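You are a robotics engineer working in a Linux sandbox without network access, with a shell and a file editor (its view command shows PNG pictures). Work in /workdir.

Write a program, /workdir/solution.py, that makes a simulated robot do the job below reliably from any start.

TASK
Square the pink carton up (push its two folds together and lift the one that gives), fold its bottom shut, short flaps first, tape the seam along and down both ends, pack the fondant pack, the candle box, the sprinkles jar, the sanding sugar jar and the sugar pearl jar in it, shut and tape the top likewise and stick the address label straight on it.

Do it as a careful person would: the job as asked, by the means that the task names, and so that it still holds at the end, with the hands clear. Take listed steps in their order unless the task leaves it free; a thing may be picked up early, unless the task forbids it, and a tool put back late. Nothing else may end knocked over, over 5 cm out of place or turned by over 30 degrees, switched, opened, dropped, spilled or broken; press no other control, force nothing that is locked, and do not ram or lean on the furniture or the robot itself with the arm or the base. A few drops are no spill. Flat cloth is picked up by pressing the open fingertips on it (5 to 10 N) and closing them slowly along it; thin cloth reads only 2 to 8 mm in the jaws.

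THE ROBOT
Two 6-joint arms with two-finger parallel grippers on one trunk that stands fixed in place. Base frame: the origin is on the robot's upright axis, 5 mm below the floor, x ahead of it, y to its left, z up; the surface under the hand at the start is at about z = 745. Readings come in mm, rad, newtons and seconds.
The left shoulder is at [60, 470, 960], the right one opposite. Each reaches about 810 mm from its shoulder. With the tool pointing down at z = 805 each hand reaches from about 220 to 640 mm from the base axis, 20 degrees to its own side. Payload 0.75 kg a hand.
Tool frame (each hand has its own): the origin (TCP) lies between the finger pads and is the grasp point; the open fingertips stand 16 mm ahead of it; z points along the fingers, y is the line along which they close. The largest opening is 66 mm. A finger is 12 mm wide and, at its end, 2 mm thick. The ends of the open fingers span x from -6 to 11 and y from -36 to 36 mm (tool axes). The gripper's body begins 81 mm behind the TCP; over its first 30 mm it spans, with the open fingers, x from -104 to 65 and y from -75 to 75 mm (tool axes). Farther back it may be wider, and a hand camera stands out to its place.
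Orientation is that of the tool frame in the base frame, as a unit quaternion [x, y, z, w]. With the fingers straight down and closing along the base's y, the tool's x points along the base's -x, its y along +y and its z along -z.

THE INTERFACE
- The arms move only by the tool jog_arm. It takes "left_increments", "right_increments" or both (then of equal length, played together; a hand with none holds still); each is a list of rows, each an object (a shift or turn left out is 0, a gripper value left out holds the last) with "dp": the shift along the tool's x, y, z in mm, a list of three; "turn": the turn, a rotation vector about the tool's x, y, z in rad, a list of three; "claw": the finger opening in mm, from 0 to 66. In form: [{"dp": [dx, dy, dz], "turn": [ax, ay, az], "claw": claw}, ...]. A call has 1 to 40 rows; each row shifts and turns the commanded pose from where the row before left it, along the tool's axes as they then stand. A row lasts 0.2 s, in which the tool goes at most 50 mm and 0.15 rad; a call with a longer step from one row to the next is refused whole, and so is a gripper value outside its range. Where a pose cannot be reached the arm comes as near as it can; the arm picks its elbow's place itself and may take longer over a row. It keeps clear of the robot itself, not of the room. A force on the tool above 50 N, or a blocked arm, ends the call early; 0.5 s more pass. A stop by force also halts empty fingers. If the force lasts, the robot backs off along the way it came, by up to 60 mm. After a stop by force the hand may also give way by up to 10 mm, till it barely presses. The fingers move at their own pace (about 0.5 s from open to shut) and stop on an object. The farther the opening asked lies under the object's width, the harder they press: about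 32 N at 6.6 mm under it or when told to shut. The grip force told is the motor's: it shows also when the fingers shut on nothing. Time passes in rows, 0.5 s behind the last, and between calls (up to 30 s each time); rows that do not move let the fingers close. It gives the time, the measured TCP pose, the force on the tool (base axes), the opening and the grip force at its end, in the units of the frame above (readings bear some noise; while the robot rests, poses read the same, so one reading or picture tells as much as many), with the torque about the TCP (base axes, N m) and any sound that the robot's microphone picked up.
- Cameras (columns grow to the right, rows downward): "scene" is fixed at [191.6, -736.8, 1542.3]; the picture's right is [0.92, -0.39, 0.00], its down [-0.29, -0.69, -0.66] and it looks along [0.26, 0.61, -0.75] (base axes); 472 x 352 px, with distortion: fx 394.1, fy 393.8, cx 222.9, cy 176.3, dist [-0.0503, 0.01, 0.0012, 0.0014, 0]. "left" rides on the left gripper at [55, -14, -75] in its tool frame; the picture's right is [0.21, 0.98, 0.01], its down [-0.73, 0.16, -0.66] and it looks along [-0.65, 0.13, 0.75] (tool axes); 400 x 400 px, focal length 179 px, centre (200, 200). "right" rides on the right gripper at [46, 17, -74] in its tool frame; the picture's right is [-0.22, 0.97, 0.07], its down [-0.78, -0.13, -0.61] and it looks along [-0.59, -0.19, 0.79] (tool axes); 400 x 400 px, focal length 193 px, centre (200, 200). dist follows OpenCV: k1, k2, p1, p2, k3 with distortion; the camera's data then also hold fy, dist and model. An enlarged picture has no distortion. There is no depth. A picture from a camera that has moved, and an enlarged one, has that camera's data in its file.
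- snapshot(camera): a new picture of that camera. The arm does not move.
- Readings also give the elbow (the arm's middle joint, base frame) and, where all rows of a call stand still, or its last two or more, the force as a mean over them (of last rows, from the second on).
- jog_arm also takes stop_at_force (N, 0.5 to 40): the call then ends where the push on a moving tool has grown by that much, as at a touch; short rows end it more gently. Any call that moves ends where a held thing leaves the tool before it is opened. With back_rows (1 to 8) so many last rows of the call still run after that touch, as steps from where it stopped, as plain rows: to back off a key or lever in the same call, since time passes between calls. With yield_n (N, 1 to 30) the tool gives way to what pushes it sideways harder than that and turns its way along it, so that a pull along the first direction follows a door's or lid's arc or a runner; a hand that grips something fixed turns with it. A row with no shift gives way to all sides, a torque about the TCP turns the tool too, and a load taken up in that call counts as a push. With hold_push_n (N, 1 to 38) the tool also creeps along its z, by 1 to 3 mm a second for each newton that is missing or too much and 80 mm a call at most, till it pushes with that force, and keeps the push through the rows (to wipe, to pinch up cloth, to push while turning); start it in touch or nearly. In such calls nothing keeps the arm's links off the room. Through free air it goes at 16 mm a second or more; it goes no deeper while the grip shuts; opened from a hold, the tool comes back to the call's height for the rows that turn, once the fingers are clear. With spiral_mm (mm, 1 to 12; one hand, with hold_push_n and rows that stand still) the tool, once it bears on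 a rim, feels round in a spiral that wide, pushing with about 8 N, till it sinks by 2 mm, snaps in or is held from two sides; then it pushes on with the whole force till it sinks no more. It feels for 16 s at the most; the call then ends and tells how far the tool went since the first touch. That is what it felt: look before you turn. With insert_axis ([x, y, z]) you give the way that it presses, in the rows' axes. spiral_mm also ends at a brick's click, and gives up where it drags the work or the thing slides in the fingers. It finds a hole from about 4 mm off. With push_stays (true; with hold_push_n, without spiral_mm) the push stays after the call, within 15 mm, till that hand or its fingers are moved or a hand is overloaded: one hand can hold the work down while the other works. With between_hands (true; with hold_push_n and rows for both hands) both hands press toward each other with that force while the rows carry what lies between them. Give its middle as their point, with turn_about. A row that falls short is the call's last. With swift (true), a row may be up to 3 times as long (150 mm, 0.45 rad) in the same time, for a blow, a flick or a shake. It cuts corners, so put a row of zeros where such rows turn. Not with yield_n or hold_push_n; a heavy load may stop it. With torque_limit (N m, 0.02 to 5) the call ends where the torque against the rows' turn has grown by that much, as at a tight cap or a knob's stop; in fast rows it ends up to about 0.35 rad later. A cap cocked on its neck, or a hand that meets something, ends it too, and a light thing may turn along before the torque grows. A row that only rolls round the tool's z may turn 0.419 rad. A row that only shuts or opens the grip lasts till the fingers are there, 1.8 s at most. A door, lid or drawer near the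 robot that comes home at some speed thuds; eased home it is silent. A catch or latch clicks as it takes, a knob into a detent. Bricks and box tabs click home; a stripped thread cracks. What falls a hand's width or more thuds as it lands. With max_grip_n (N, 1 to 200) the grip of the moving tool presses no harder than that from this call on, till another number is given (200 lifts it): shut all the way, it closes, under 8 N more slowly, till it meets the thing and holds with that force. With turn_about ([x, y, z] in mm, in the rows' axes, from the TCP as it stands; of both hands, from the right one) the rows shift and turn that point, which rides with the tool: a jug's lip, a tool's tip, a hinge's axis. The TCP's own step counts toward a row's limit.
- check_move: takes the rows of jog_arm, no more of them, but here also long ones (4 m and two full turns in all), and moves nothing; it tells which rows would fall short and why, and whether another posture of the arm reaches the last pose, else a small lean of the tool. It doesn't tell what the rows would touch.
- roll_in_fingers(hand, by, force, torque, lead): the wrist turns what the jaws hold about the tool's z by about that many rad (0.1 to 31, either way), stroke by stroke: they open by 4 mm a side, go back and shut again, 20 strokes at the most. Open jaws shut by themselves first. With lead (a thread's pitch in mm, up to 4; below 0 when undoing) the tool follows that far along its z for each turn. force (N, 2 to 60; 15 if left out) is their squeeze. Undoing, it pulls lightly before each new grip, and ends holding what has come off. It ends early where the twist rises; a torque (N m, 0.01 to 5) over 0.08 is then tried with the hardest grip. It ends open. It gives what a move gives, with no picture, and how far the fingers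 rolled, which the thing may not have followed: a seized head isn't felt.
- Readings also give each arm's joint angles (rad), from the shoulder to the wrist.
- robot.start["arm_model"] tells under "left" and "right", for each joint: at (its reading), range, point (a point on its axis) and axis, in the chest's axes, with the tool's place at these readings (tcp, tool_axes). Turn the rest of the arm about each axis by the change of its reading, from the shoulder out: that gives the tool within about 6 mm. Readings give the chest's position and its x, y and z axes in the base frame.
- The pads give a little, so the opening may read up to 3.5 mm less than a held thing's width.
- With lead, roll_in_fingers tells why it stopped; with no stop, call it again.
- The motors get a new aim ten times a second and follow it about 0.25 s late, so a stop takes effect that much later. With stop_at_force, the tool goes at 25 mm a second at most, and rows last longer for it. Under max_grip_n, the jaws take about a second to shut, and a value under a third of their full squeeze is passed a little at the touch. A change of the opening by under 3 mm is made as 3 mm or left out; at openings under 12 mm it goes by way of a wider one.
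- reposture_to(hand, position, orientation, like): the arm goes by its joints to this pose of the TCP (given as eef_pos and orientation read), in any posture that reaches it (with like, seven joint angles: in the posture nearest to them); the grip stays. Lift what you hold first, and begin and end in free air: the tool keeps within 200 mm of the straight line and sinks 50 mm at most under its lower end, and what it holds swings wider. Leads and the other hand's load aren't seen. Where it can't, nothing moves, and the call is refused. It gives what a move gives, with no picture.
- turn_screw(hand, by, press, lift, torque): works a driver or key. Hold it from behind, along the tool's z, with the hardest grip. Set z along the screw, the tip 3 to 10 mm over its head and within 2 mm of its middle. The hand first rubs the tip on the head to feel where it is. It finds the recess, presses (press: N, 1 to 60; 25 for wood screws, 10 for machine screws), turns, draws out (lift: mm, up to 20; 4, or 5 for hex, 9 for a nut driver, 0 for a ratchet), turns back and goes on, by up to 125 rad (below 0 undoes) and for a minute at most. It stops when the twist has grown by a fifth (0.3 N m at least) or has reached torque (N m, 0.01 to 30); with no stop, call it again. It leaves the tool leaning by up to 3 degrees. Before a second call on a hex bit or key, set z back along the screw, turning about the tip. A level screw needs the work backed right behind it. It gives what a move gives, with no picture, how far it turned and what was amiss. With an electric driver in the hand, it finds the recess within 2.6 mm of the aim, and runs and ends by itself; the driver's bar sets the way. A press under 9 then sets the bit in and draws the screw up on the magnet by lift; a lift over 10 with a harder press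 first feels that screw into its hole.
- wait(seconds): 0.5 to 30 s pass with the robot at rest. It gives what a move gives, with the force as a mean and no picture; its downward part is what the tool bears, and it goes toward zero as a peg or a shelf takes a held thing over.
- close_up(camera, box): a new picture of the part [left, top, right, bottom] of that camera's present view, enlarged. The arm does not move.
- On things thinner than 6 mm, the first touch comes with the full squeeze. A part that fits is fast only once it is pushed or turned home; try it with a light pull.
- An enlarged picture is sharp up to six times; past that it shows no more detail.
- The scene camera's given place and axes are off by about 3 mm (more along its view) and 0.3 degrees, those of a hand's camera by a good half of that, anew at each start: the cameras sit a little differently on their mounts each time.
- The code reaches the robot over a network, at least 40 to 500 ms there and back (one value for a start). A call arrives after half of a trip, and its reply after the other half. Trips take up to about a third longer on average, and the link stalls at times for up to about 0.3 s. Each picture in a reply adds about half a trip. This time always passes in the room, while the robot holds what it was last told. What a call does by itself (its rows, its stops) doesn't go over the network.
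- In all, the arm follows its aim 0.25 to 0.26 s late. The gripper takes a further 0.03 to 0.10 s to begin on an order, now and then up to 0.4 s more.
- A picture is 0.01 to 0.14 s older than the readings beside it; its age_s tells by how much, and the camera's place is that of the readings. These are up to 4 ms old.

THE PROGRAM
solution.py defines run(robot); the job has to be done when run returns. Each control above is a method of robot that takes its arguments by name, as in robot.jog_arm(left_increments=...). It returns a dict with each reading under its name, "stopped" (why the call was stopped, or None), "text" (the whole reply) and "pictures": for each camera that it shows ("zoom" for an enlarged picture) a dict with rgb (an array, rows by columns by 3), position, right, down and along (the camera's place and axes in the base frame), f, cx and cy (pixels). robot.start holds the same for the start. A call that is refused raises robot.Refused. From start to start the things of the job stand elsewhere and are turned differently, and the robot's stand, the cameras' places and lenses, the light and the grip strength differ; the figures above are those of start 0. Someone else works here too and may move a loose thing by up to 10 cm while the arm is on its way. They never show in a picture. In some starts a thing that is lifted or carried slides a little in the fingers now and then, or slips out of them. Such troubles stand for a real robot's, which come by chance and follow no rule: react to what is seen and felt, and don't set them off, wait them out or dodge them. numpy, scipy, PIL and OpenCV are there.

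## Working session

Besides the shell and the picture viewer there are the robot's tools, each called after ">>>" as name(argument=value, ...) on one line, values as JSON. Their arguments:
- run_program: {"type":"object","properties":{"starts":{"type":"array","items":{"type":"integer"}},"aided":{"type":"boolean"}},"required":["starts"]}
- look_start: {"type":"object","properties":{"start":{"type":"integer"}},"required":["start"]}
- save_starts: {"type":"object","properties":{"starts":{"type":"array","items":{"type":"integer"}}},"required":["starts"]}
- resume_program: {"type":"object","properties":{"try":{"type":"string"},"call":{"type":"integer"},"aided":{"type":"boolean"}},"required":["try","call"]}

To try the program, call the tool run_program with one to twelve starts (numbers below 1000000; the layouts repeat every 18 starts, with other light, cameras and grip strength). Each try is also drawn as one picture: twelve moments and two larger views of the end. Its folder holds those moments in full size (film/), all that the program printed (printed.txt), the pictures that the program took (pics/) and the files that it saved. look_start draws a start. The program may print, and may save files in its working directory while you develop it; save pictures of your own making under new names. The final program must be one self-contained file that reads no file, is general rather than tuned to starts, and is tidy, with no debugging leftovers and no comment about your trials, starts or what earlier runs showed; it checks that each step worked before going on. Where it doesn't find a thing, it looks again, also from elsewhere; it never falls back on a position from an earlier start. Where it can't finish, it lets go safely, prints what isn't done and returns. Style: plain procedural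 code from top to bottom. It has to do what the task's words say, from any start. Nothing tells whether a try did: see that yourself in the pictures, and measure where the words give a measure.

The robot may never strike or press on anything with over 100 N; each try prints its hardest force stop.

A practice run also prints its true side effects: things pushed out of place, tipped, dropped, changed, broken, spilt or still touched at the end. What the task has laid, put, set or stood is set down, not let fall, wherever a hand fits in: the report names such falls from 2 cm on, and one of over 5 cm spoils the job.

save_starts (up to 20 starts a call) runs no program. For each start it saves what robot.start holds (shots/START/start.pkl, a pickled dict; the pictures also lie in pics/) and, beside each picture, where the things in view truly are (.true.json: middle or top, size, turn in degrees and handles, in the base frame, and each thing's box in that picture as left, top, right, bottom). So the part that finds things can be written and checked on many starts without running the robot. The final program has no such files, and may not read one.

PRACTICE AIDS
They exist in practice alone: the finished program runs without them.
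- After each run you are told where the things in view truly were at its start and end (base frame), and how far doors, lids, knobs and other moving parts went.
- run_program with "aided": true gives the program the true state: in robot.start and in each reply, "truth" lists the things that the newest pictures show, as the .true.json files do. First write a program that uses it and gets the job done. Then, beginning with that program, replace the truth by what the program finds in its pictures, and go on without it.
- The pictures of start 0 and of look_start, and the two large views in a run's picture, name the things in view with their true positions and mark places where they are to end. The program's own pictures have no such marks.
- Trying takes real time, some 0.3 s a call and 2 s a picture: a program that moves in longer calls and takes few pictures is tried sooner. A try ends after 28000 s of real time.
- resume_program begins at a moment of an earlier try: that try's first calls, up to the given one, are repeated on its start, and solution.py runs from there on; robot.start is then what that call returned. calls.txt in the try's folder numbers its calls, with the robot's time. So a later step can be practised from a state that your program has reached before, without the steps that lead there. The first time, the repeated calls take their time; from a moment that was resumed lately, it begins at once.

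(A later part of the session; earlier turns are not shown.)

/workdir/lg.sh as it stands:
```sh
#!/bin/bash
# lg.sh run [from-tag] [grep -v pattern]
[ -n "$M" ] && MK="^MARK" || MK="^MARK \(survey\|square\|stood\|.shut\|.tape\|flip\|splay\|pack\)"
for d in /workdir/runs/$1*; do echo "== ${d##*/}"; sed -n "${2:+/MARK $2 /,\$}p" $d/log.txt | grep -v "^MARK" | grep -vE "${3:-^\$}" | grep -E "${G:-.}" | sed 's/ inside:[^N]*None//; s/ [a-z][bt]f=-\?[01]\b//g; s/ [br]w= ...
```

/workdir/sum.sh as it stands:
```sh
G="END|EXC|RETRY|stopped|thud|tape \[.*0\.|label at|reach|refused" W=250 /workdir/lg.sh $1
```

>>> run_program(starts=[36,40,43,45,48,49,50,21], aided=true)

```text
start 36: the program ran to its end; ended at 1368 s after 719 calls; force stops 0; side effects: none; picture: runs/142_start36/film.png
truly, at the start (base frame, mm): fondant pack middle [335.0, 125.0, 762.0], turned 91.0 degrees; pink carton inside top [444.0, -167.0, 823.0], turned -100.0 degrees; candle box middle [331.0, 8.0, 757.0], turned -79.0 degrees; sprinkles jar middle [350.0, 213.0, 781.0], turned 161.0 degrees; sanding sugar jar middle [493.0, 210.0, 781.0], turned -149.0 degrees; sugar pearl jar middle [492.0, -29.0, 781.0], turned 38.0 degrees; address label middle [577.0, 89.0, 820.0], turned -91.0 degrees; pink carton left bottom flap middle [411.0, -125.0, 753.0], turned to 0.0 degrees (shut 90.0, open 0.0); pink carton front bottom flap middle [401.0, -159.0, 747.0], turned to 0.0 degrees (shut 90.0, open 0.0); pink carton back bottom flap middle [374.0, -307.0, 756.0], turned to 0.0 degrees (shut 90.0, open 0.0); pink carton left wall middle [494.0, -140.0, 753.0], turned to 2.0 degrees (shut 90.0, open 0.0); pink carton back wall middle [462.0, -322.0, 756.0], turned to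 178.0 degrees (shut 90.0, open 0.0); pink carton left top flap middle [578.0, -155.0, 753.0], turned to 0.0 degrees (shut 90.0, open 0.0); pink carton front top flap middle [576.0, -190.0, 747.0], turned to 0.0 degrees (shut 90.0, open 0.0); pink carton back top flap middle [549.0, -338.0, 756.0], turned to 0.0 degrees (shut 90.0, open 0.0)
truly, at the end (base frame, mm): pink carton middle [408.0, -244.0, 797.0], turned 163.0 degrees; address label middle [440.0, -161.0, 850.0], turned -107.0 degrees; pink carton front top flap middle [419.0, -207.0, 848.0], turned to 90.2 degrees (shut 90.0, open 0.0); pink carton right top flap middle [359.0, -148.0, 844.0], turned to 90.0 degrees (shut 90.0, open 0.0); pink carton back top flap middle [439.0, -133.0, 848.0], turned to 90.3 degrees (shut 90.0, open 0.0); pink carton back wall middle [450.0, -96.0, 797.0], turned to 91.2 degrees (shut 90.0, open 0.0); pink carton right wall middle [322.0, -137.0, 797.0], turned to 88.8 degrees (shut 90.0, open 0.0); pink carton left top flap middle [499.0, -192.0, 844.0], turned to 90.0 degrees (shut 90.0, open 0.0); label feeder middle [603.0, 88.0, 782.0], turned -91.0 degrees; pink carton left wall middle [536.0, -203.0, 797.0], turned to 88.8 degrees (shut 90.0, open 0.0); blue tape gun middle [488.0, -605.0, 774.0], turned 43.0 degrees
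truly, parts that move: pink carton left bottom flap turns from 90 (shut) to 0 (open) degrees: 0 at the start, -0.3 to 104.8 on the way, 89.7 at the end; pink carton front bottom flap turns from 90 (shut) to 0 (open) degrees: 0 at the start, -1.5 to 90.3 on the way, 90 at the end; pink carton back bottom flap turns from 90 (shut) to 0 (open) degrees: 0 at the start, -1.3 to 90.3 on the way, 90 at the end; pink carton left wall turns from 90 (shut) to 0 (open) degrees: 2 at the start, 2 to 135 on the way, 88.8 at the end; pink carton back wall turns from 90 (shut) to 0 (open) degrees: 178 at the start, 45 to 178 on the way, 91.2 at the end; pink carton left top flap turns from 90 (shut) to 0 (open) degrees: 0 at the start, -92.5 to 105 on the way, 90 at the end; pink carton front top flap turns from 90 (shut) to 0 (open) degrees: 0 at the start, -99.9 to 90.3 on the way, 90.2 at the end; pink carton back top flap turns from 90 (shut) to 0 (open) degrees: 0 at the start, -112.1 to 90.3 on the way, 90.3 at the end

start 40: the program ran to its end; ended at 1220 s after 704 calls; force stops 0; side effects: none; picture: runs/142_start40/film.png
truly, at the start (base frame, mm): pink carton middle [414.0, -182.0, 746.0], turned -79.0 degrees; fondant pack middle [299.0, 8.0, 760.0], turned -133.0 degrees; pink carton inside top [370.0, -191.0, 822.0], turned -79.0 degrees; candle box middle [408.0, 293.0, 756.0], turned 60.0 degrees; sprinkles jar middle [382.0, 165.0, 778.0], turned 32.0 degrees; sanding sugar jar middle [376.0, 80.0, 778.0], turned 94.0 degrees; sugar pearl jar middle [280.0, 188.0, 778.0], turned -14.0 degrees; address label middle [525.0, 90.0, 819.0], turned -105.0 degrees; pink carton left wall middle [407.0, -148.0, 752.0], turned to 2.0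 degrees (shut 90.0, open 0.0); pink carton left bottom flap middle [324.0, -164.0, 752.0], turned to 0.0 degrees (shut 90.0, open 0.0); pink carton left top flap middle [490.0, -131.0, 752.0], turned to 0.0 degrees (shut 90.0, open 0.0); pink carton front bottom flap middle [327.0, -199.0, 746.0], turned to 0.0 degrees (shut 90.0, open 0.0); pink carton front top flap middle [501.0, -165.0, 746.0], turned to 0.0 degrees (shut 90.0, open 0.0); pink carton back wall middle [443.0, -329.0, 755.0], turned to 178.0 degrees (shut 90.0, open 0.0); pink carton back bottom flap middle [356.0, -346.0, 755.0], turned to 0.0 degrees (shut 90.0, open 0.0); pink carton back top flap middle [530.0, -312.0, 755.0], turned to 0.0 degrees (shut 90.0, open 0.0)
truly, at the end (base frame, mm): pink carton middle [407.0, -238.0, 796.0], turned 166.0 degrees; address label middle [434.0, -143.0, 849.0], turned -103.0 degrees; pink carton front top flap middle [416.0, -201.0, 847.0], turned to 90.2 degrees (shut 90.0, open 0.0); pink carton right top flap middle [352.0, -145.0, 843.0], turned to 90.0 degrees (shut 90.0, open 0.0); pink carton back top flap middle [431.0, -125.0, 847.0], turned to 90.3 degrees (shut 90.0, open 0.0); label feeder middle [551.0, 83.0, 781.0], turned -105.0 degrees; pink carton back wall middle [440.0, -88.0, 796.0], turned to 91.4 degrees (shut 90.0, open 0.0); pink carton right wall middle [315.0, -137.0, 796.0], turned to 88.6 degrees (shut 90.0, open 0.0); pink carton left top flap middle [495.0, -181.0, 843.0], turned to 90.0 degrees (shut 90.0, open 0.0); blue tape gun middle [482.0, -517.0, 773.0], turned 31.0 degrees; pink carton left wall middle [532.0, -189.0, 796.0], turned to 88.6 degrees (shut 90.0, open 0.0)
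truly, parts that move: pink carton left wall turns from 90 (shut) to 0 (open) degrees: 2 at the start, 2 to 135 on the way, 88.6 at the end; pink carton left bottom flap turns from 90 (shut) to 0 (open) degrees: 0 at the start, -2.1 to 104.6 on the way, 89.7 at the end; pink carton left top flap turns from 90 (shut) to 0 (open) degrees: 0 at the start, -95 to 108.2 on the way, 90 at the end; pink carton front bottom flap turns from 90 (shut) to 0 (open) degrees: 0 at the start, -1.5 to 90.4 on the way, 90 at the end; pink carton front top flap turns from 90 (shut) to 0 (open) degrees: 0 at the start, -102.6 to 90.3 on the way, 90.2 at the end; pink carton back wall turns from 90 (shut) to 0 (open) degrees: 178 at the start, 45 to 178 on the way, 91.4 at the end; pink carton back bottom flap turns from 90 (shut) to 0 (open) degrees: 0 at the start, -4.3 to 90.4 on the way, 90 at the end; pink carton back top flap turns from 90 (shut) to 0 (open) degrees: 0 at the start, -107.1 to 90.3 on the way, 90.3 at the end

start 43: the program ran to its end; ended at 1297 s after 794 calls; force stops 1, the hardest at 52 N; side effects: none; picture: runs/142_start43/film.png
truly, at the start (base frame, mm): pink carton middle [411.0, -173.0, 744.0], turned -92.0 degrees; fondant pack middle [413.0, 122.0, 758.0], turned -153.0 degrees; pink carton inside top [367.0, -172.0, 820.0], turned -92.0 degrees; candle box middle [309.0, 222.0, 754.0], turned 11.0 degrees; sprinkles jar middle [503.0, 12.0, 779.0], turned -62.0 degrees; sanding sugar jar middle [394.0, 273.0, 779.0], turned 174.0 degrees; sugar pearl jar middle [382.0, 28.0, 779.0], turned -52.0 degrees; address label middle [533.0, 121.0, 817.0], turned -92.0 degrees; label feeder middle [559.0, 120.0, 779.0],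 turned -92.0 degrees; pink carton left bottom flap middle [327.0, -135.0, 750.0], turned to 0.0 degrees (shut 90.0, open 0.0); pink carton front bottom flap middle [322.0, -170.0, 744.0], turned to 0.0 degrees (shut 90.0, open 0.0); pink carton left wall middle [412.0, -138.0, 750.0], turned to 2.0 degrees (shut 90.0, open 0.0); pink carton back bottom flap middle [317.0, -320.0, 753.0], turned to 0.0 degrees (shut 90.0, open 0.0); pink carton left top flap middle [497.0, -141.0, 750.0], turned to 0.0 degrees (shut 90.0, open 0.0); pink carton back wall middle [406.0, -323.0, 753.0], turned to 178.0 degrees (shut 90.0, open 0.0); pink carton front top flap middle [500.0, -177.0, 744.0], turned to 0.0 degrees (shut 90.0, open 0.0)
truly, at the end (base frame, mm): pink carton middle [403.0, -231.0, 794.0], turned 156.0 degrees; address label middle [440.0, -156.0, 847.0], turned -114.0 degrees; pink carton front top flap middle [419.0, -196.0, 845.0], turned to 90.2 degrees (shut 90.0, open 0.0); pink carton right top flap middle [366.0, -129.0, 841.0], turned to 90.0 degrees (shut 90.0, open 0.0); pink carton back top flap middle [447.0, -124.0, 845.0], turned to 90.3 degrees (shut 90.0, open 0.0); pink carton right wall middle [331.0, -114.0, 794.0], turned to 88.5 degrees (shut 90.0, open 0.0); label feeder middle [559.0, 120.0, 779.0], turned -92.0 degrees; pink carton back wall middle [463.0, -89.0, 794.0], turned to 91.5 degrees (shut 90.0, open 0.0); pink carton left top flap middle [500.0, -191.0, 841.0], turned to 90.0 degrees (shut 90.0, open 0.0); blue tape gun middle [410.0, -560.0, 771.0], turned -7.0 degrees; pink carton left wall middle [535.0, -205.0, 794.0], turned to 88.5 degrees (shut 90.0, open 0.0)
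truly, parts that move: pink carton left bottom flap turns from 90 (shut) to 0 (open) degrees: 0 at the start, -1.7 to 104.3 on the way, 89.7 at the end; pink carton front bottom flap turns from 90 (shut) to 0 (open) degrees: 0 at the start, -5.7 to 90.4 on the way, 90 at the end; pink carton left wall turns from 90 (shut) to 0 (open) degrees: 2 at the start, 2 to 135 on the way, 88.5 at the end; pink carton back bottom flap turns from 90 (shut) to 0 (open) degrees: 0 at the start, -2.3 to 90.4 on the way, 90 at the end; pink carton left top flap turns from 90 (shut) to 0 (open) degrees: 0 at the start, -90 to 102.2 on the way, 90 at the end; pink carton back wall turns from 90 (shut) to 0 (open) degrees: 178 at the start, 45 to 178 on the way, 91.5 at the end; pink carton front top flap turns from 90 (shut) to 0 (open) degrees: 0 at the start, -101.2 to 90.3 on the way, 90.2 at the end; pink carton right bottom flap turns from 90 (shut) to 0 (open) degrees: -0 at the start, -0 to 155.8 on the way, 89.7 at the end

start 45: the program ran to its end; ended at 391 s after 255 calls; force stops 0; side effects: none; picture: runs/142_start45/film.png
truly, at the start (base frame, mm): pink carton middle [425.0, -63.0, 740.0], turned -88.0 degrees; fondant pack middle [375.0, 172.0, 755.0], turned -84.0 degrees; pink carton inside top [380.0, -64.0, 817.0], turned -88.0 degrees; candle box middle [498.0, 151.0, 751.0], turned 51.0 degrees; sprinkles jar middle [570.0, 39.0, 773.0], turned 97.0 degrees; sanding sugar jar middle [391.0, 340.0, 773.0], turned 51.0 degrees; sugar pearl jar middle [522.0, 279.0, 773.0], turned 36.0 degrees; address label middle [623.0, 199.0, 814.0], turned -99.0 degrees; pink carton left bottom flap middle [339.0, -31.0, 747.0], turned to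 0.0 degrees (shut 90.0, open 0.0); pink carton front bottom flap middle [336.0, -66.0, 740.0], turned to 0.0 degrees (shut 90.0, open 0.0); pink carton left wall middle [423.0, -28.0, 747.0], turned to 2.0 degrees (shut 90.0, open 0.0); pink carton back bottom flap middle [341.0, -216.0, 750.0], turned to 0.0 degrees (shut 90.0, open 0.0); pink carton left top flap middle [508.0, -25.0, 747.0], turned to 0.0 degrees (shut 90.0, open 0.0); pink carton back wall middle [430.0, -213.0, 750.0], turned to 178.0 degrees (shut 90.0, open 0.0); pink carton front top flap middle [513.0, -60.0, 740.0], turned to 0.0 degrees (shut 90.0, open 0.0); pink carton right bottom flap middle [346.0, -251.0, 743.0], turned to -0.0 degrees (shut 90.0, open 0.0)
truly, at the end (base frame, mm): pink carton middle [444.0, -217.0, 865.0], turned 2.0 degrees; fondant pack middle [323.0, 218.0, 755.0], turned -30.0 degrees; pink carton inside top [441.0, -141.0, 910.0], turned 2.0 degrees; candle box middle [498.0, 151.0, 751.0], turned 51.0 degrees; sprinkles jar middle [572.0, 39.0, 773.0], turned 97.0 degrees; sanding sugar jar middle [391.0, 340.0, 773.0], turned 51.0 degrees; sugar pearl jar middle [522.0, 279.0, 773.0], turned 36.0 degrees; address label middle [623.0, 199.0, 814.0], turned -99.0 degrees; pink carton back wall middle [436.0, -64.0, 865.0], turned to 89.6 degrees (shut 90.0, open 0.0); pink carton back bottom flap middle [438.0, -102.0, 916.0], turned to 90.3 degrees (shut 90.0, open 0.0); pink carton left bottom flap middle [366.0, -143.0, 912.0], turned to 90.0 degrees (shut 90.0, open 0.0); pink carton front bottom flap middle [442.0, -179.0, 916.0], turned to 90.2 degrees (shut 90.0, open 0.0); pink carton left wall middle [328.0, -145.0, 865.0], turned to 90.4 degrees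 (shut 90.0, open 0.0); pink carton back top flap middle [436.0, -65.0, 776.0], turned to 1.2 degrees (shut 90.0, open 0.0); pink carton right bottom flap middle [514.0, -138.0, 912.0], turned to 90.1 degrees (shut 90.0, open 0.0); pink carton left top flap middle [328.0, -145.0, 780.0], turned to -0.0 degrees (shut 90.0, open 0.0)
truly, parts that move: pink carton left bottom flap turns from 90 (shut) to 0 (open) degrees: 0 at the start, -0.5 to 104.6 on the way, 90 at the end; pink carton front bottom flap turns from 90 (shut) to 0 (open) degrees: 0 at the start, -1.4 to 90.3 on the way, 90.2 at the end; pink carton left wall turns from 90 (shut) to 0 (open) degrees: 2 at the start, 2 to 135 on the way, 90.4 at the end; pink carton back bottom flap turns from 90 (shut) to 0 (open) degrees: 0 at the start, -3.8 to 90.3 on the way, 90.3 at the end; pink carton left top flap turns from 90 (shut) to 0 (open) degrees: 0 at the start, 0 to 0 on the way, -0 at the end; pink carton back wall turns from 90 (shut) to 0 (open) degrees: 178 at the start, 45 to 178 on the way, 89.6 at the end; pink carton front top flap turns from 90 (shut) to 0 (open) degrees: 0 at the start, 0 to 2.5 on the way, 0.6 at the end; pink carton right bottom flap turns from 90 (shut) to 0 (open) degrees: -0 at the start, -0 to 158.3 on the way, 90.1 at the end

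start 48: the program ran to its end; ended at 1155 s after 767 calls; force stops 0; side effects: none; picture: runs/142_start48/film.png
truly, at the start (base frame, mm): pink carton middle [408.0, -214.0, 744.0], turned 12.0 degrees; fondant pack middle [287.0, 55.0, 759.0], turned -98.0 degrees; pink carton inside top [417.0, -257.0, 821.0], turned 12.0 degrees; candle box middle [417.0, 138.0, 754.0], turned 78.0 degrees; sprinkles jar middle [344.0, 232.0, 776.0], turned -41.0 degrees; sanding sugar jar middle [465.0, 9.0, 776.0], turned -91.0 degrees; sugar pearl jar middle [488.0, 251.0, 776.0], turned 85.0 degrees; address label middle [573.0, 36.0, 817.0], turned -93.0 degrees; pink carton left wall middle [373.0, -221.0, 750.0], turned to 2.0 degrees (shut 90.0, open 0.0); pink carton left top flap middle [356.0, -138.0, 750.0], turned to 0.0 degrees (shut 90.0, open 0.0); pink carton front top flap middle [389.0, -127.0, 744.0], turned to 0.0 degrees (shut 90.0, open 0.0); pink carton left bottom flap middle [391.0, -304.0, 750.0], turned to 0.0 degrees (shut 90.0, open 0.0); pink carton front bottom flap middle [426.0, -301.0, 744.0], turned to 0.0 degrees (shut 90.0, open 0.0); label feeder middle [599.0, 35.0, 780.0], turned -93.0 degrees; pink carton back wall middle [554.0, -183.0, 753.0], turned to 178.0 degrees (shut 90.0, open 0.0); pink carton back top flap middle [536.0, -96.0, 753.0], turned to 0.0 degrees (shut 90.0, open 0.0)
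truly, at the end (base frame, mm): pink carton middle [385.0, -243.0, 794.0], turned 165.0 degrees; address label middle [405.0, -169.0, 847.0], turned -107.0 degrees; pink carton front top flap middle [395.0, -206.0, 845.0], turned to 90.3 degrees (shut 90.0, open 0.0); pink carton right top flap middle [335.0, -150.0, 841.0], turned to 90.0 degrees (shut 90.0, open 0.0); pink carton back top flap middle [416.0, -132.0, 845.0], turned to 90.3 degrees (shut 90.0, open 0.0); pink carton back wall middle [427.0, -95.0, 794.0], turned to 89.8 degrees (shut 90.0, open 0.0); pink carton right wall middle [298.0, -139.0, 794.0], turned to 90.2 degrees (shut 90.0, open 0.0); pink carton left top flap middle [477.0, -188.0, 841.0], turned to 90.0 degrees (shut 90.0, open 0.0); pink carton front bottom flap middle [395.0, -206.0, 744.0], turned to 90.0 degrees (shut 90.0, open 0.0); label feeder middle [599.0, 35.0, 780.0], turned -93.0 degrees; pink carton left wall middle [514.0, -199.0, 794.0], turned to 90.2 degrees (shut 90.0, open 0.0)
truly, parts that move: pink carton left wall turns from 90 (shut) to 0 (open) degrees: 2 at the start, 2 to 135 on the way, 90.2 at the end; pink carton left top flap turns from 90 (shut) to 0 (open) degrees: 0 at the start, -95 to 107.2 on the way, 90 at the end; pink carton front top flap turns from 90 (shut) to 0 (open) degrees: 0 at the start, -101.7 to 90.3 on the way, 90.3 at the end; pink carton left bottom flap turns from 90 (shut) to 0 (open) degrees: 0 at the start, -0.8 to 104.8 on the way, 89.7 at the end; pink carton front bottom flap turns from 90 (shut) to 0 (open) degrees: 0 at the start, -1.4 to 90.4 on the way, 90 at the end; pink carton back wall turns from 90 (shut) to 0 (open) degrees: 178 at the start, 45 to 178 on the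 way, 89.8 at the end; pink carton back top flap turns from 90 (shut) to 0 (open) degrees: 0 at the start, -106.6 to 90.3 on the way, 90.3 at the end; pink carton back bottom flap turns from 90 (shut) to 0 (open) degrees: 0 at the start, -2.9 to 90.3 on the way, 90 at the end

start 49: the program ran to its end; ended at 1112 s after 695 calls; force stops 0; side effects: none; picture: runs/142_start49/film.png
truly, at the start (base frame, mm): fondant pack middle [323.0, 158.0, 751.0], turned 14.0 degrees; pink carton inside top [478.0, -229.0, 813.0], turned -85.0 degrees; candle box middle [331.0, -73.0, 748.0], turned 103.0 degrees; sprinkles jar middle [430.0, -16.0, 772.0], turned -144.0 degrees; sugar pearl jar middle [385.0, 69.0, 772.0], turned -135.0 degrees; address label middle [540.0, 48.0, 810.0], turned -82.0 degrees; pink carton front bottom flap middle [434.0, -232.0, 737.0], turned to 0.0 degrees (shut 90.0, open 0.0); pink carton back bottom flap middle [446.0, -382.0, 746.0], turned to 0.0 degrees (shut 90.0, open 0.0); pink carton left bottom flap middle [435.0, -197.0, 743.0], turned to 0.0 degrees (shut 90.0, open 0.0); pink carton back wall middle [535.0, -375.0, 746.0], turned to 178.0 degrees (shut 90.0, open 0.0); pink carton left wall middle [520.0, -190.0, 743.0], turned to 2.0 degrees (shut 90.0, open 0.0); pink carton left top flap middle [604.0, -183.0, 743.0], turned to 0.0 degrees (shut 90.0, open 0.0); pink carton front top flap middle [611.0, -218.0, 737.0], turned to 0.0 degrees (shut 90.0, open 0.0); pink carton back top flap middle [623.0, -367.0, 746.0], turned to 0.0 degrees (shut 90.0, open 0.0); blue tape gun middle [585.0, -574.0, 764.0], turned 10.0 degrees
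truly, at the end (base frame, mm): pink carton middle [411.0, -235.0, 787.0], turned 168.0 degrees; address label middle [433.0, -156.0, 840.0], turned -104.0 degrees; pink carton front top flap middle [419.0, -198.0, 838.0], turned to 90.3 degrees (shut 90.0, open 0.0); pink carton right top flap middle [357.0, -146.0, 834.0], turned to 90.0 degrees (shut 90.0, open 0.0); pink carton back top flap middle [439.0, -123.0, 838.0], turned to 90.3 degrees (shut 90.0, open 0.0); pink carton back wall middle [447.0, -86.0, 787.0], turned to 88.6 degrees (shut 90.0, open 0.0); pink carton right wall middle [319.0, -137.0, 787.0], turned to 91.4 degrees (shut 90.0, open 0.0); label feeder middle [566.0, 52.0, 772.0], turned -82.0 degrees; pink carton left top flap middle [501.0, -175.0, 834.0], turned to 90.0 degrees (shut 90.0, open 0.0); pink carton right bottom flap middle [357.0, -146.0, 740.0], turned to 89.7 degrees (shut 90.0, open 0.0); pink carton left wall middle [538.0, -184.0, 787.0], turned to 91.4 degrees (shut 90.0, open 0.0)
truly, parts that move: pink carton front bottom flap turns from 90 (shut) to 0 (open) degrees: 0 at the start, -1.5 to 90.3 on the way, 90 at the end; pink carton back bottom flap turns from 90 (shut) to 0 (open) degrees: 0 at the start, -1.9 to 90.4 on the way, 90 at the end; pink carton left bottom flap turns from 90 (shut) to 0 (open) degrees: 0 at the start, -0.5 to 105.9 on the way, 89.7 at the end; pink carton back wall turns from 90 (shut) to 0 (open) degrees: 178 at the start, 45 to 178 on the way, 88.6 at the end; pink carton left wall turns from 90 (shut) to 0 (open) degrees: 2 at the start, 2 to 135 on the way, 91.4 at the end; pink carton left top flap turns from 90 (shut) to 0 (open) degrees: 0 at the start, -95.7 to 103.4 on the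 way, 90 at the end; pink carton front top flap turns from 90 (shut) to 0 (open) degrees: 0 at the start, -102.1 to 90.3 on the way, 90.3 at the end; pink carton back top flap turns from 90 (shut) to 0 (open) degrees: 0 at the start, -109.8 to 90.3 on the way, 90.3 at the end

start 50: the program ran to its end; ended at 1054 s after 659 calls; force stops 0; side effects: none; picture: runs/142_start50/film.png
truly, at the start (base frame, mm): fondant pack middle [280.0, 221.0, 746.0], turned -92.0 degrees; pink carton inside top [429.0, -98.0, 809.0], turned -79.0 degrees; candle box middle [330.0, 49.0, 742.0], turned -164.0 degrees; sprinkles jar middle [558.0, 77.0, 764.0], turned 86.0 degrees; sanding sugar jar middle [363.0, 173.0, 764.0], turned -157.0 degrees; sugar pearl jar middle [389.0, 277.0, 764.0], turned -97.0 degrees; address label middle [533.0, 176.0, 806.0], turned -84.0 degrees; pink carton left bottom flap middle [383.0, -71.0, 739.0], turned to 0.0 degrees (shut 90.0, open 0.0); pink carton front bottom flap middle [385.0, -106.0, 732.0], turned to 0.0 degrees (shut 90.0, open 0.0); label feeder middle [558.0, 179.0, 768.0], turned -84.0 degrees; pink carton left wall middle [466.0, -56.0, 739.0], turned to 2.0 degrees (shut 90.0, open 0.0); pink carton back bottom flap middle [413.0, -254.0, 742.0], turned to 0.0 degrees (shut 90.0, open 0.0); pink carton left top flap middle [550.0, -40.0, 739.0], turned to 0.0 degrees (shut 90.0, open 0.0); pink carton back wall middle [500.0, -237.0, 742.0], turned to 178.0 degrees (shut 90.0, open 0.0)
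truly, at the end (base frame, mm): pink carton middle [400.0, -243.0, 783.0], turned 166.0 degrees; address label middle [428.0, -149.0, 836.0], turned -104.0 degrees; pink carton front top flap middle [409.0, -206.0, 834.0], turned to 90.2 degrees (shut 90.0, open 0.0); pink carton right top flap middle [348.0, -151.0, 830.0], turned to 90.0 degrees (shut 90.0, open 0.0); pink carton back top flap middle [429.0, -131.0, 834.0], turned to 90.3 degrees (shut 90.0, open 0.0); pink carton back wall middle [439.0, -94.0, 783.0], turned to 89.7 degrees (shut 90.0, open 0.0); label feeder middle [558.0, 179.0, 768.0], turned -84.0 degrees; pink carton right wall middle [311.0, -141.0, 783.0], turned to 90.3 degrees (shut 90.0, open 0.0); pink carton left top flap middle [491.0, -186.0, 830.0], turned to 90.0 degrees (shut 90.0, open 0.0); pink carton left wall middle [528.0, -196.0, 783.0], turned to 90.3 degrees (shut 90.0, open 0.0); blue tape gun middle [524.0, -526.0, 760.0], turned 9.0 degrees
truly, parts that move: pink carton left bottom flap turns from 90 (shut) to 0 (open) degrees: 0 at the start, -0.2 to 104.7 on the way, 89.7 at the end; pink carton front bottom flap turns from 90 (shut) to 0 (open) degrees: 0 at the start, -1.4 to 90.3 on the way, 90 at the end; pink carton left wall turns from 90 (shut) to 0 (open) degrees: 2 at the start, 2 to 135 on the way, 90.3 at the end; pink carton back bottom flap turns from 90 (shut) to 0 (open) degrees: 0 at the start, -2.6 to 90.3 on the way, 90 at the end; pink carton left top flap turns from 90 (shut) to 0 (open) degrees: 0 at the start, -90.9 to 108.4 on the way, 90 at the end; pink carton back wall turns from 90 (shut) to 0 (open) degrees: 178 at the start, 45 to 178 on the way, 89.7 at the end; pink carton back top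 flap turns from 90 (shut) to 0 (open) degrees: 0 at the start, -110.3 to 90.3 on the way, 90.3 at the end; pink carton front top flap turns from 90 (shut) to 0 (open) degrees: 0 at the start, -99.1 to 90.3 on the way, 90.2 at the end

start 21: the program ran to its end; ended at 699 s after 350 calls; force stops 6, the hardest at 61 N; side effects: none; picture: runs/142_start21/film.png
truly, at the start (base frame, mm): pink carton middle [387.0, -174.0, 737.0], turned -60.0 degrees; fondant pack middle [299.0, 43.0, 752.0], turned 70.0 degrees; pink carton inside top [348.0, -196.0, 814.0], turned -60.0 degrees; candle box middle [336.0, 198.0, 748.0], turned -94.0 degrees; sprinkles jar middle [394.0, 181.0, 772.0], turned 176.0 degrees; sanding sugar jar middle [403.0, 18.0, 772.0], turned 20.0 degrees; sugar pearl jar middle [532.0, -29.0, 772.0], turned 3.0 degrees; address label middle [538.0, 110.0, 811.0], turned -71.0 degrees; pink carton left bottom flap middle [296.0, -186.0, 744.0], turned to 0.0 degrees (shut 90.0, open 0.0); pink carton left wall middle [369.0, -143.0, 744.0], turned to 2.0 degrees (shut 90.0, open 0.0); pink carton front bottom flap middle [310.0, -218.0, 737.0], turned to 0.0 degrees (shut 90.0, open 0.0); pink carton left top flap middle [443.0, -101.0, 744.0], turned to 0.0 degrees (shut 90.0, open 0.0); pink carton front top flap middle [464.0, -129.0, 737.0], turned to 0.0 degrees (shut 90.0, open 0.0); pink carton back bottom flap middle [385.0, -348.0, 747.0], turned to 0.0 degrees (shut 90.0, open 0.0); pink carton back wall middle [462.0, -304.0, 747.0], turned to 178.0 degrees (shut 90.0, open 0.0); label feeder middle [562.0, 119.0, 773.0], turned -71.0 degrees
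truly, at the end (base frame, mm): pink carton middle [374.0, -181.0, 862.0], turned 2.0 degrees; pink carton inside top [371.0, -105.0, 907.0], turned 2.0 degrees; sprinkles jar middle [394.0, 181.0, 772.0], turned 176.0 degrees; sanding sugar jar middle [258.0, 193.0, 772.0], turned 50.0 degrees; sugar pearl jar middle [539.0, 24.0, 772.0], turned -7.0 degrees; address label middle [538.0, 110.0, 811.0], turned -71.0 degrees; pink carton back bottom flap middle [372.0, -28.0, 951.0], turned to -0.1 degrees (shut 90.0, open 0.0); pink carton back wall middle [372.0, -28.0, 862.0], turned to 91.7 degrees (shut 90.0, open 0.0); pink carton front bottom flap middle [374.0, -180.0, 951.0], turned to 2.0 degrees (shut 90.0, open 0.0); pink carton left bottom flap middle [287.0, -108.0, 937.0], turned to 42.9 degrees (shut 90.0, open 0.0); pink carton right bottom flap middle [447.0, -101.0, 908.0], turned to 91.5 degrees (shut 90.0, open 0.0); pink carton left wall middle [261.0, -109.0, 862.0], turned to 88.3 degrees (shut 90.0, open 0.0); pink carton back top flap middle [372.0, -29.0, 773.0], turned to 1.5 degrees (shut 90.0, open 0.0); pink carton right wall middle [485.0, -100.0, 862.0], turned to 88.3 degrees (shut 90.0, open 0.0); label feeder middle [562.0, 119.0, 773.0], turned -71.0 degrees; pink carton front top flap middle [374.0, -180.0, 773.0], turned to 1.4 degrees (shut 90.0, open 0.0)
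truly, parts that move: pink carton left bottom flap turns from 90 (shut) to 0 (open) degrees: 0 at the start, -0.2 to 74.5 on the way, 42.9 at the end; pink carton left wall turns from 90 (shut) to 0 (open) degrees: 2 at the start, 2 to 135 on the way, 88.3 at the end; pink carton front bottom flap turns from 90 (shut) to 0 (open) degrees: 0 at the start, -5.8 to 18.6 on the way, 2 at the end; pink carton left top flap turns from 90 (shut) to 0 (open) degrees: 0 at the start, -0.4 to 0 on the way, -0.3 at the end; pink carton front top flap turns from 90 (shut) to 0 (open) degrees: 0 at the start, 0 to 2 on the way, 1.4 at the end; pink carton back bottom flap turns from 90 (shut) to 0 (open) degrees: 0 at the start, -1.7 to 1.6 on the way, -0.1 at the end; pink carton back wall turns from 90 (shut) to 0 (open) degrees: 178 at the start, 45 to 178 on the way, 91.7 at the end; pink carton right bottom flap turns from 90 (shut) to 0 (open) degrees: -0 at the start, -0 to 157.2 on the way, 91.5 at the end
```

```bash
cd /workdir && sh sum.sh 142 2>&1 | cut -c1-260 | head -60; wc src/*.py
```

```text
== 142_start21
 [95] stopped in row 7 (right hand): the force on the tool passed its limit at 50 N (the readings are from after the stop); the commanded pose is now the measured one
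 [132] stopped in row 7 (right hand): the force on the tool passed its limit at 50 N (the readings are from after the stop); the commanded pose is now the measured one
 [236] stopped in row 8 (left hand): the force on the tool passed its limit at 61 N (the readings are from after the stop); the commanded pose is now the measured one
RETRY shut_end Stopped('a hand was stopped in row 8 (left hand): the force on the tool passed its limit at 61 N (the readings are from after the stop); the commanded pose is now the measured one')
 [260] stopped in row 7 (right hand): the held thing left the tool; the commanded pose is now the measured one
 [272] stopped in row 8 (right hand): the force on the tool passed its limit at 54 N (the readings are from after the stop); the commanded pose is now the measured one
RETRY shut_end Stopped('a hand was stopped in row 8 (right hand): the force on the tool passed its limit at 54 N (the readings are from after the stop); the commanded pose is now the measured one')
 [307] stopped in row 8 (right hand): the force on the tool passed its limit at 57 N (the readings are from after the stop); the commanded pose is now the measured one
RETRY shut_end Stopped('a hand was stopped in row 8 (right hand): the force on the tool passed its limit at 57 N (the readings are from after the stop); the commanded pose is now the measured one')
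 [342] stopped in row 8 (right hand): the force on the tool passed its limit at 56 N (the readings are from after the stop); the commanded pose is now the measured one
RETRY shut_end Stopped('a hand was stopped in row 8 (right hand): the force on the tool passed its limit at 56 N (the readings are from after the stop); the commanded pose is now the measured one')
END bshut Stopped('a hand was stopped in row 8 (right hand): the force on the tool passed its limit at 56 N (the readings are from after the stop); the commanded pose is now the measured one') [('shut_end', 1528), ('fold_right_flap', 1483), ('move', 
survey=37 square=180 stood=194 
== 142_start36
label at [8 10] [112 74] 0.5968095064163208
END ok
survey=38 square=125 stood=138 bshut=183 btape=269 flip=286 splay=345 pack=556 tshut=601 ttape=687 
== 142_start40
 [155] stopped in row 8 (right hand): the held thing left the tool; the commanded pose is now the measured one
label at [6 23] [74 112] 0.0
END ok
survey=37 square=118 stood=131 bshut=176 btape=263 flip=280 splay=339 pack=548 tshut=593 ttape=674 
== 142_start43
 [193] stopped in row 8 (right hand): the force on the tool passed its limit at 52 N (the readings are from after the stop); the commanded pose is now the measured one
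RETRY shut_end Stopped('a hand was stopped in row 8 (right hand): the force on the tool passed its limit at 52 N (the readings are from after the stop); the commanded pose is now the measured one')
label at [5 7] [74 112] 0.0
END ok
survey=37 square=135 stood=149 bshut=239 btape=330 flip=347 splay=406 pack=631 tshut=676 ttape=763 
== 142_start45
RETRY tape_end Failed('the right arm does not reach [569 -144 965]')
END btape Failed('the right arm does not reach [569 -144 965]') [('tape_end', 1990), ('tape_is_on', 1962), ('onto', 383), ('posture', 378), ('course', 371)]
survey=37 square=91 stood=104 bshut=141 
== 142_start48
 [94] stopped in row 9 (right hand): the arm was blocked; the commanded pose is now the measured one
 [143] stopped in row 8 (right hand): the arm was blocked; the commanded pose is now the measured one
label at [22 -1] [75 68] -1.6846847534179688
END ok
survey=37 square=187 stood=200 bshut=246 btape=323 flip=340 splay=392 pack=614 tshut=659 ttape=736 
== 142_start49
label at [3 6] [74 112] -1.81829833984375
END ok
survey=37 square=105 stood=118 bshut=162 btape=240 flip=257 splay=315 pack=543 tshut=588 ttape=665 
== 142_start50
label at [-32 21] [58 23] 0.0
RETRY stick_label Failed('the label does not sit straight on the carton')
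END label Failed('the label does not sit straight on the carton') [('stick_label', 2087), ('check_label', 2100)]
survey=37 square=90 stood=103 bshut=147 btape=222 flip=239 splay=290 pack=500 tshut=545 ttape=622 
   392   2325  16720 src/base.py
   198   1039   7256 src/base_old.py
    89    587   4065 src/carton.py
   182    836  11921 src/dev.py
    19     59    865 src/dev0.py
   244   1829  12354 src/flaps.py
    30    264   1731 src/flip.py
   287   2017  14704 src/goods.py
    78    509   3882 src/label.py
   211   1465  10904 src/open.py
    61    323   2389 src/room.py
    38    162   1298 src/run.py
   166   1116   8460 src/see.py
    92    727   5291 src/survey.py
   230   1641  11893 src/tape.py
   220   1634  12423 src/things.py
  2537  16533 126156 total
```

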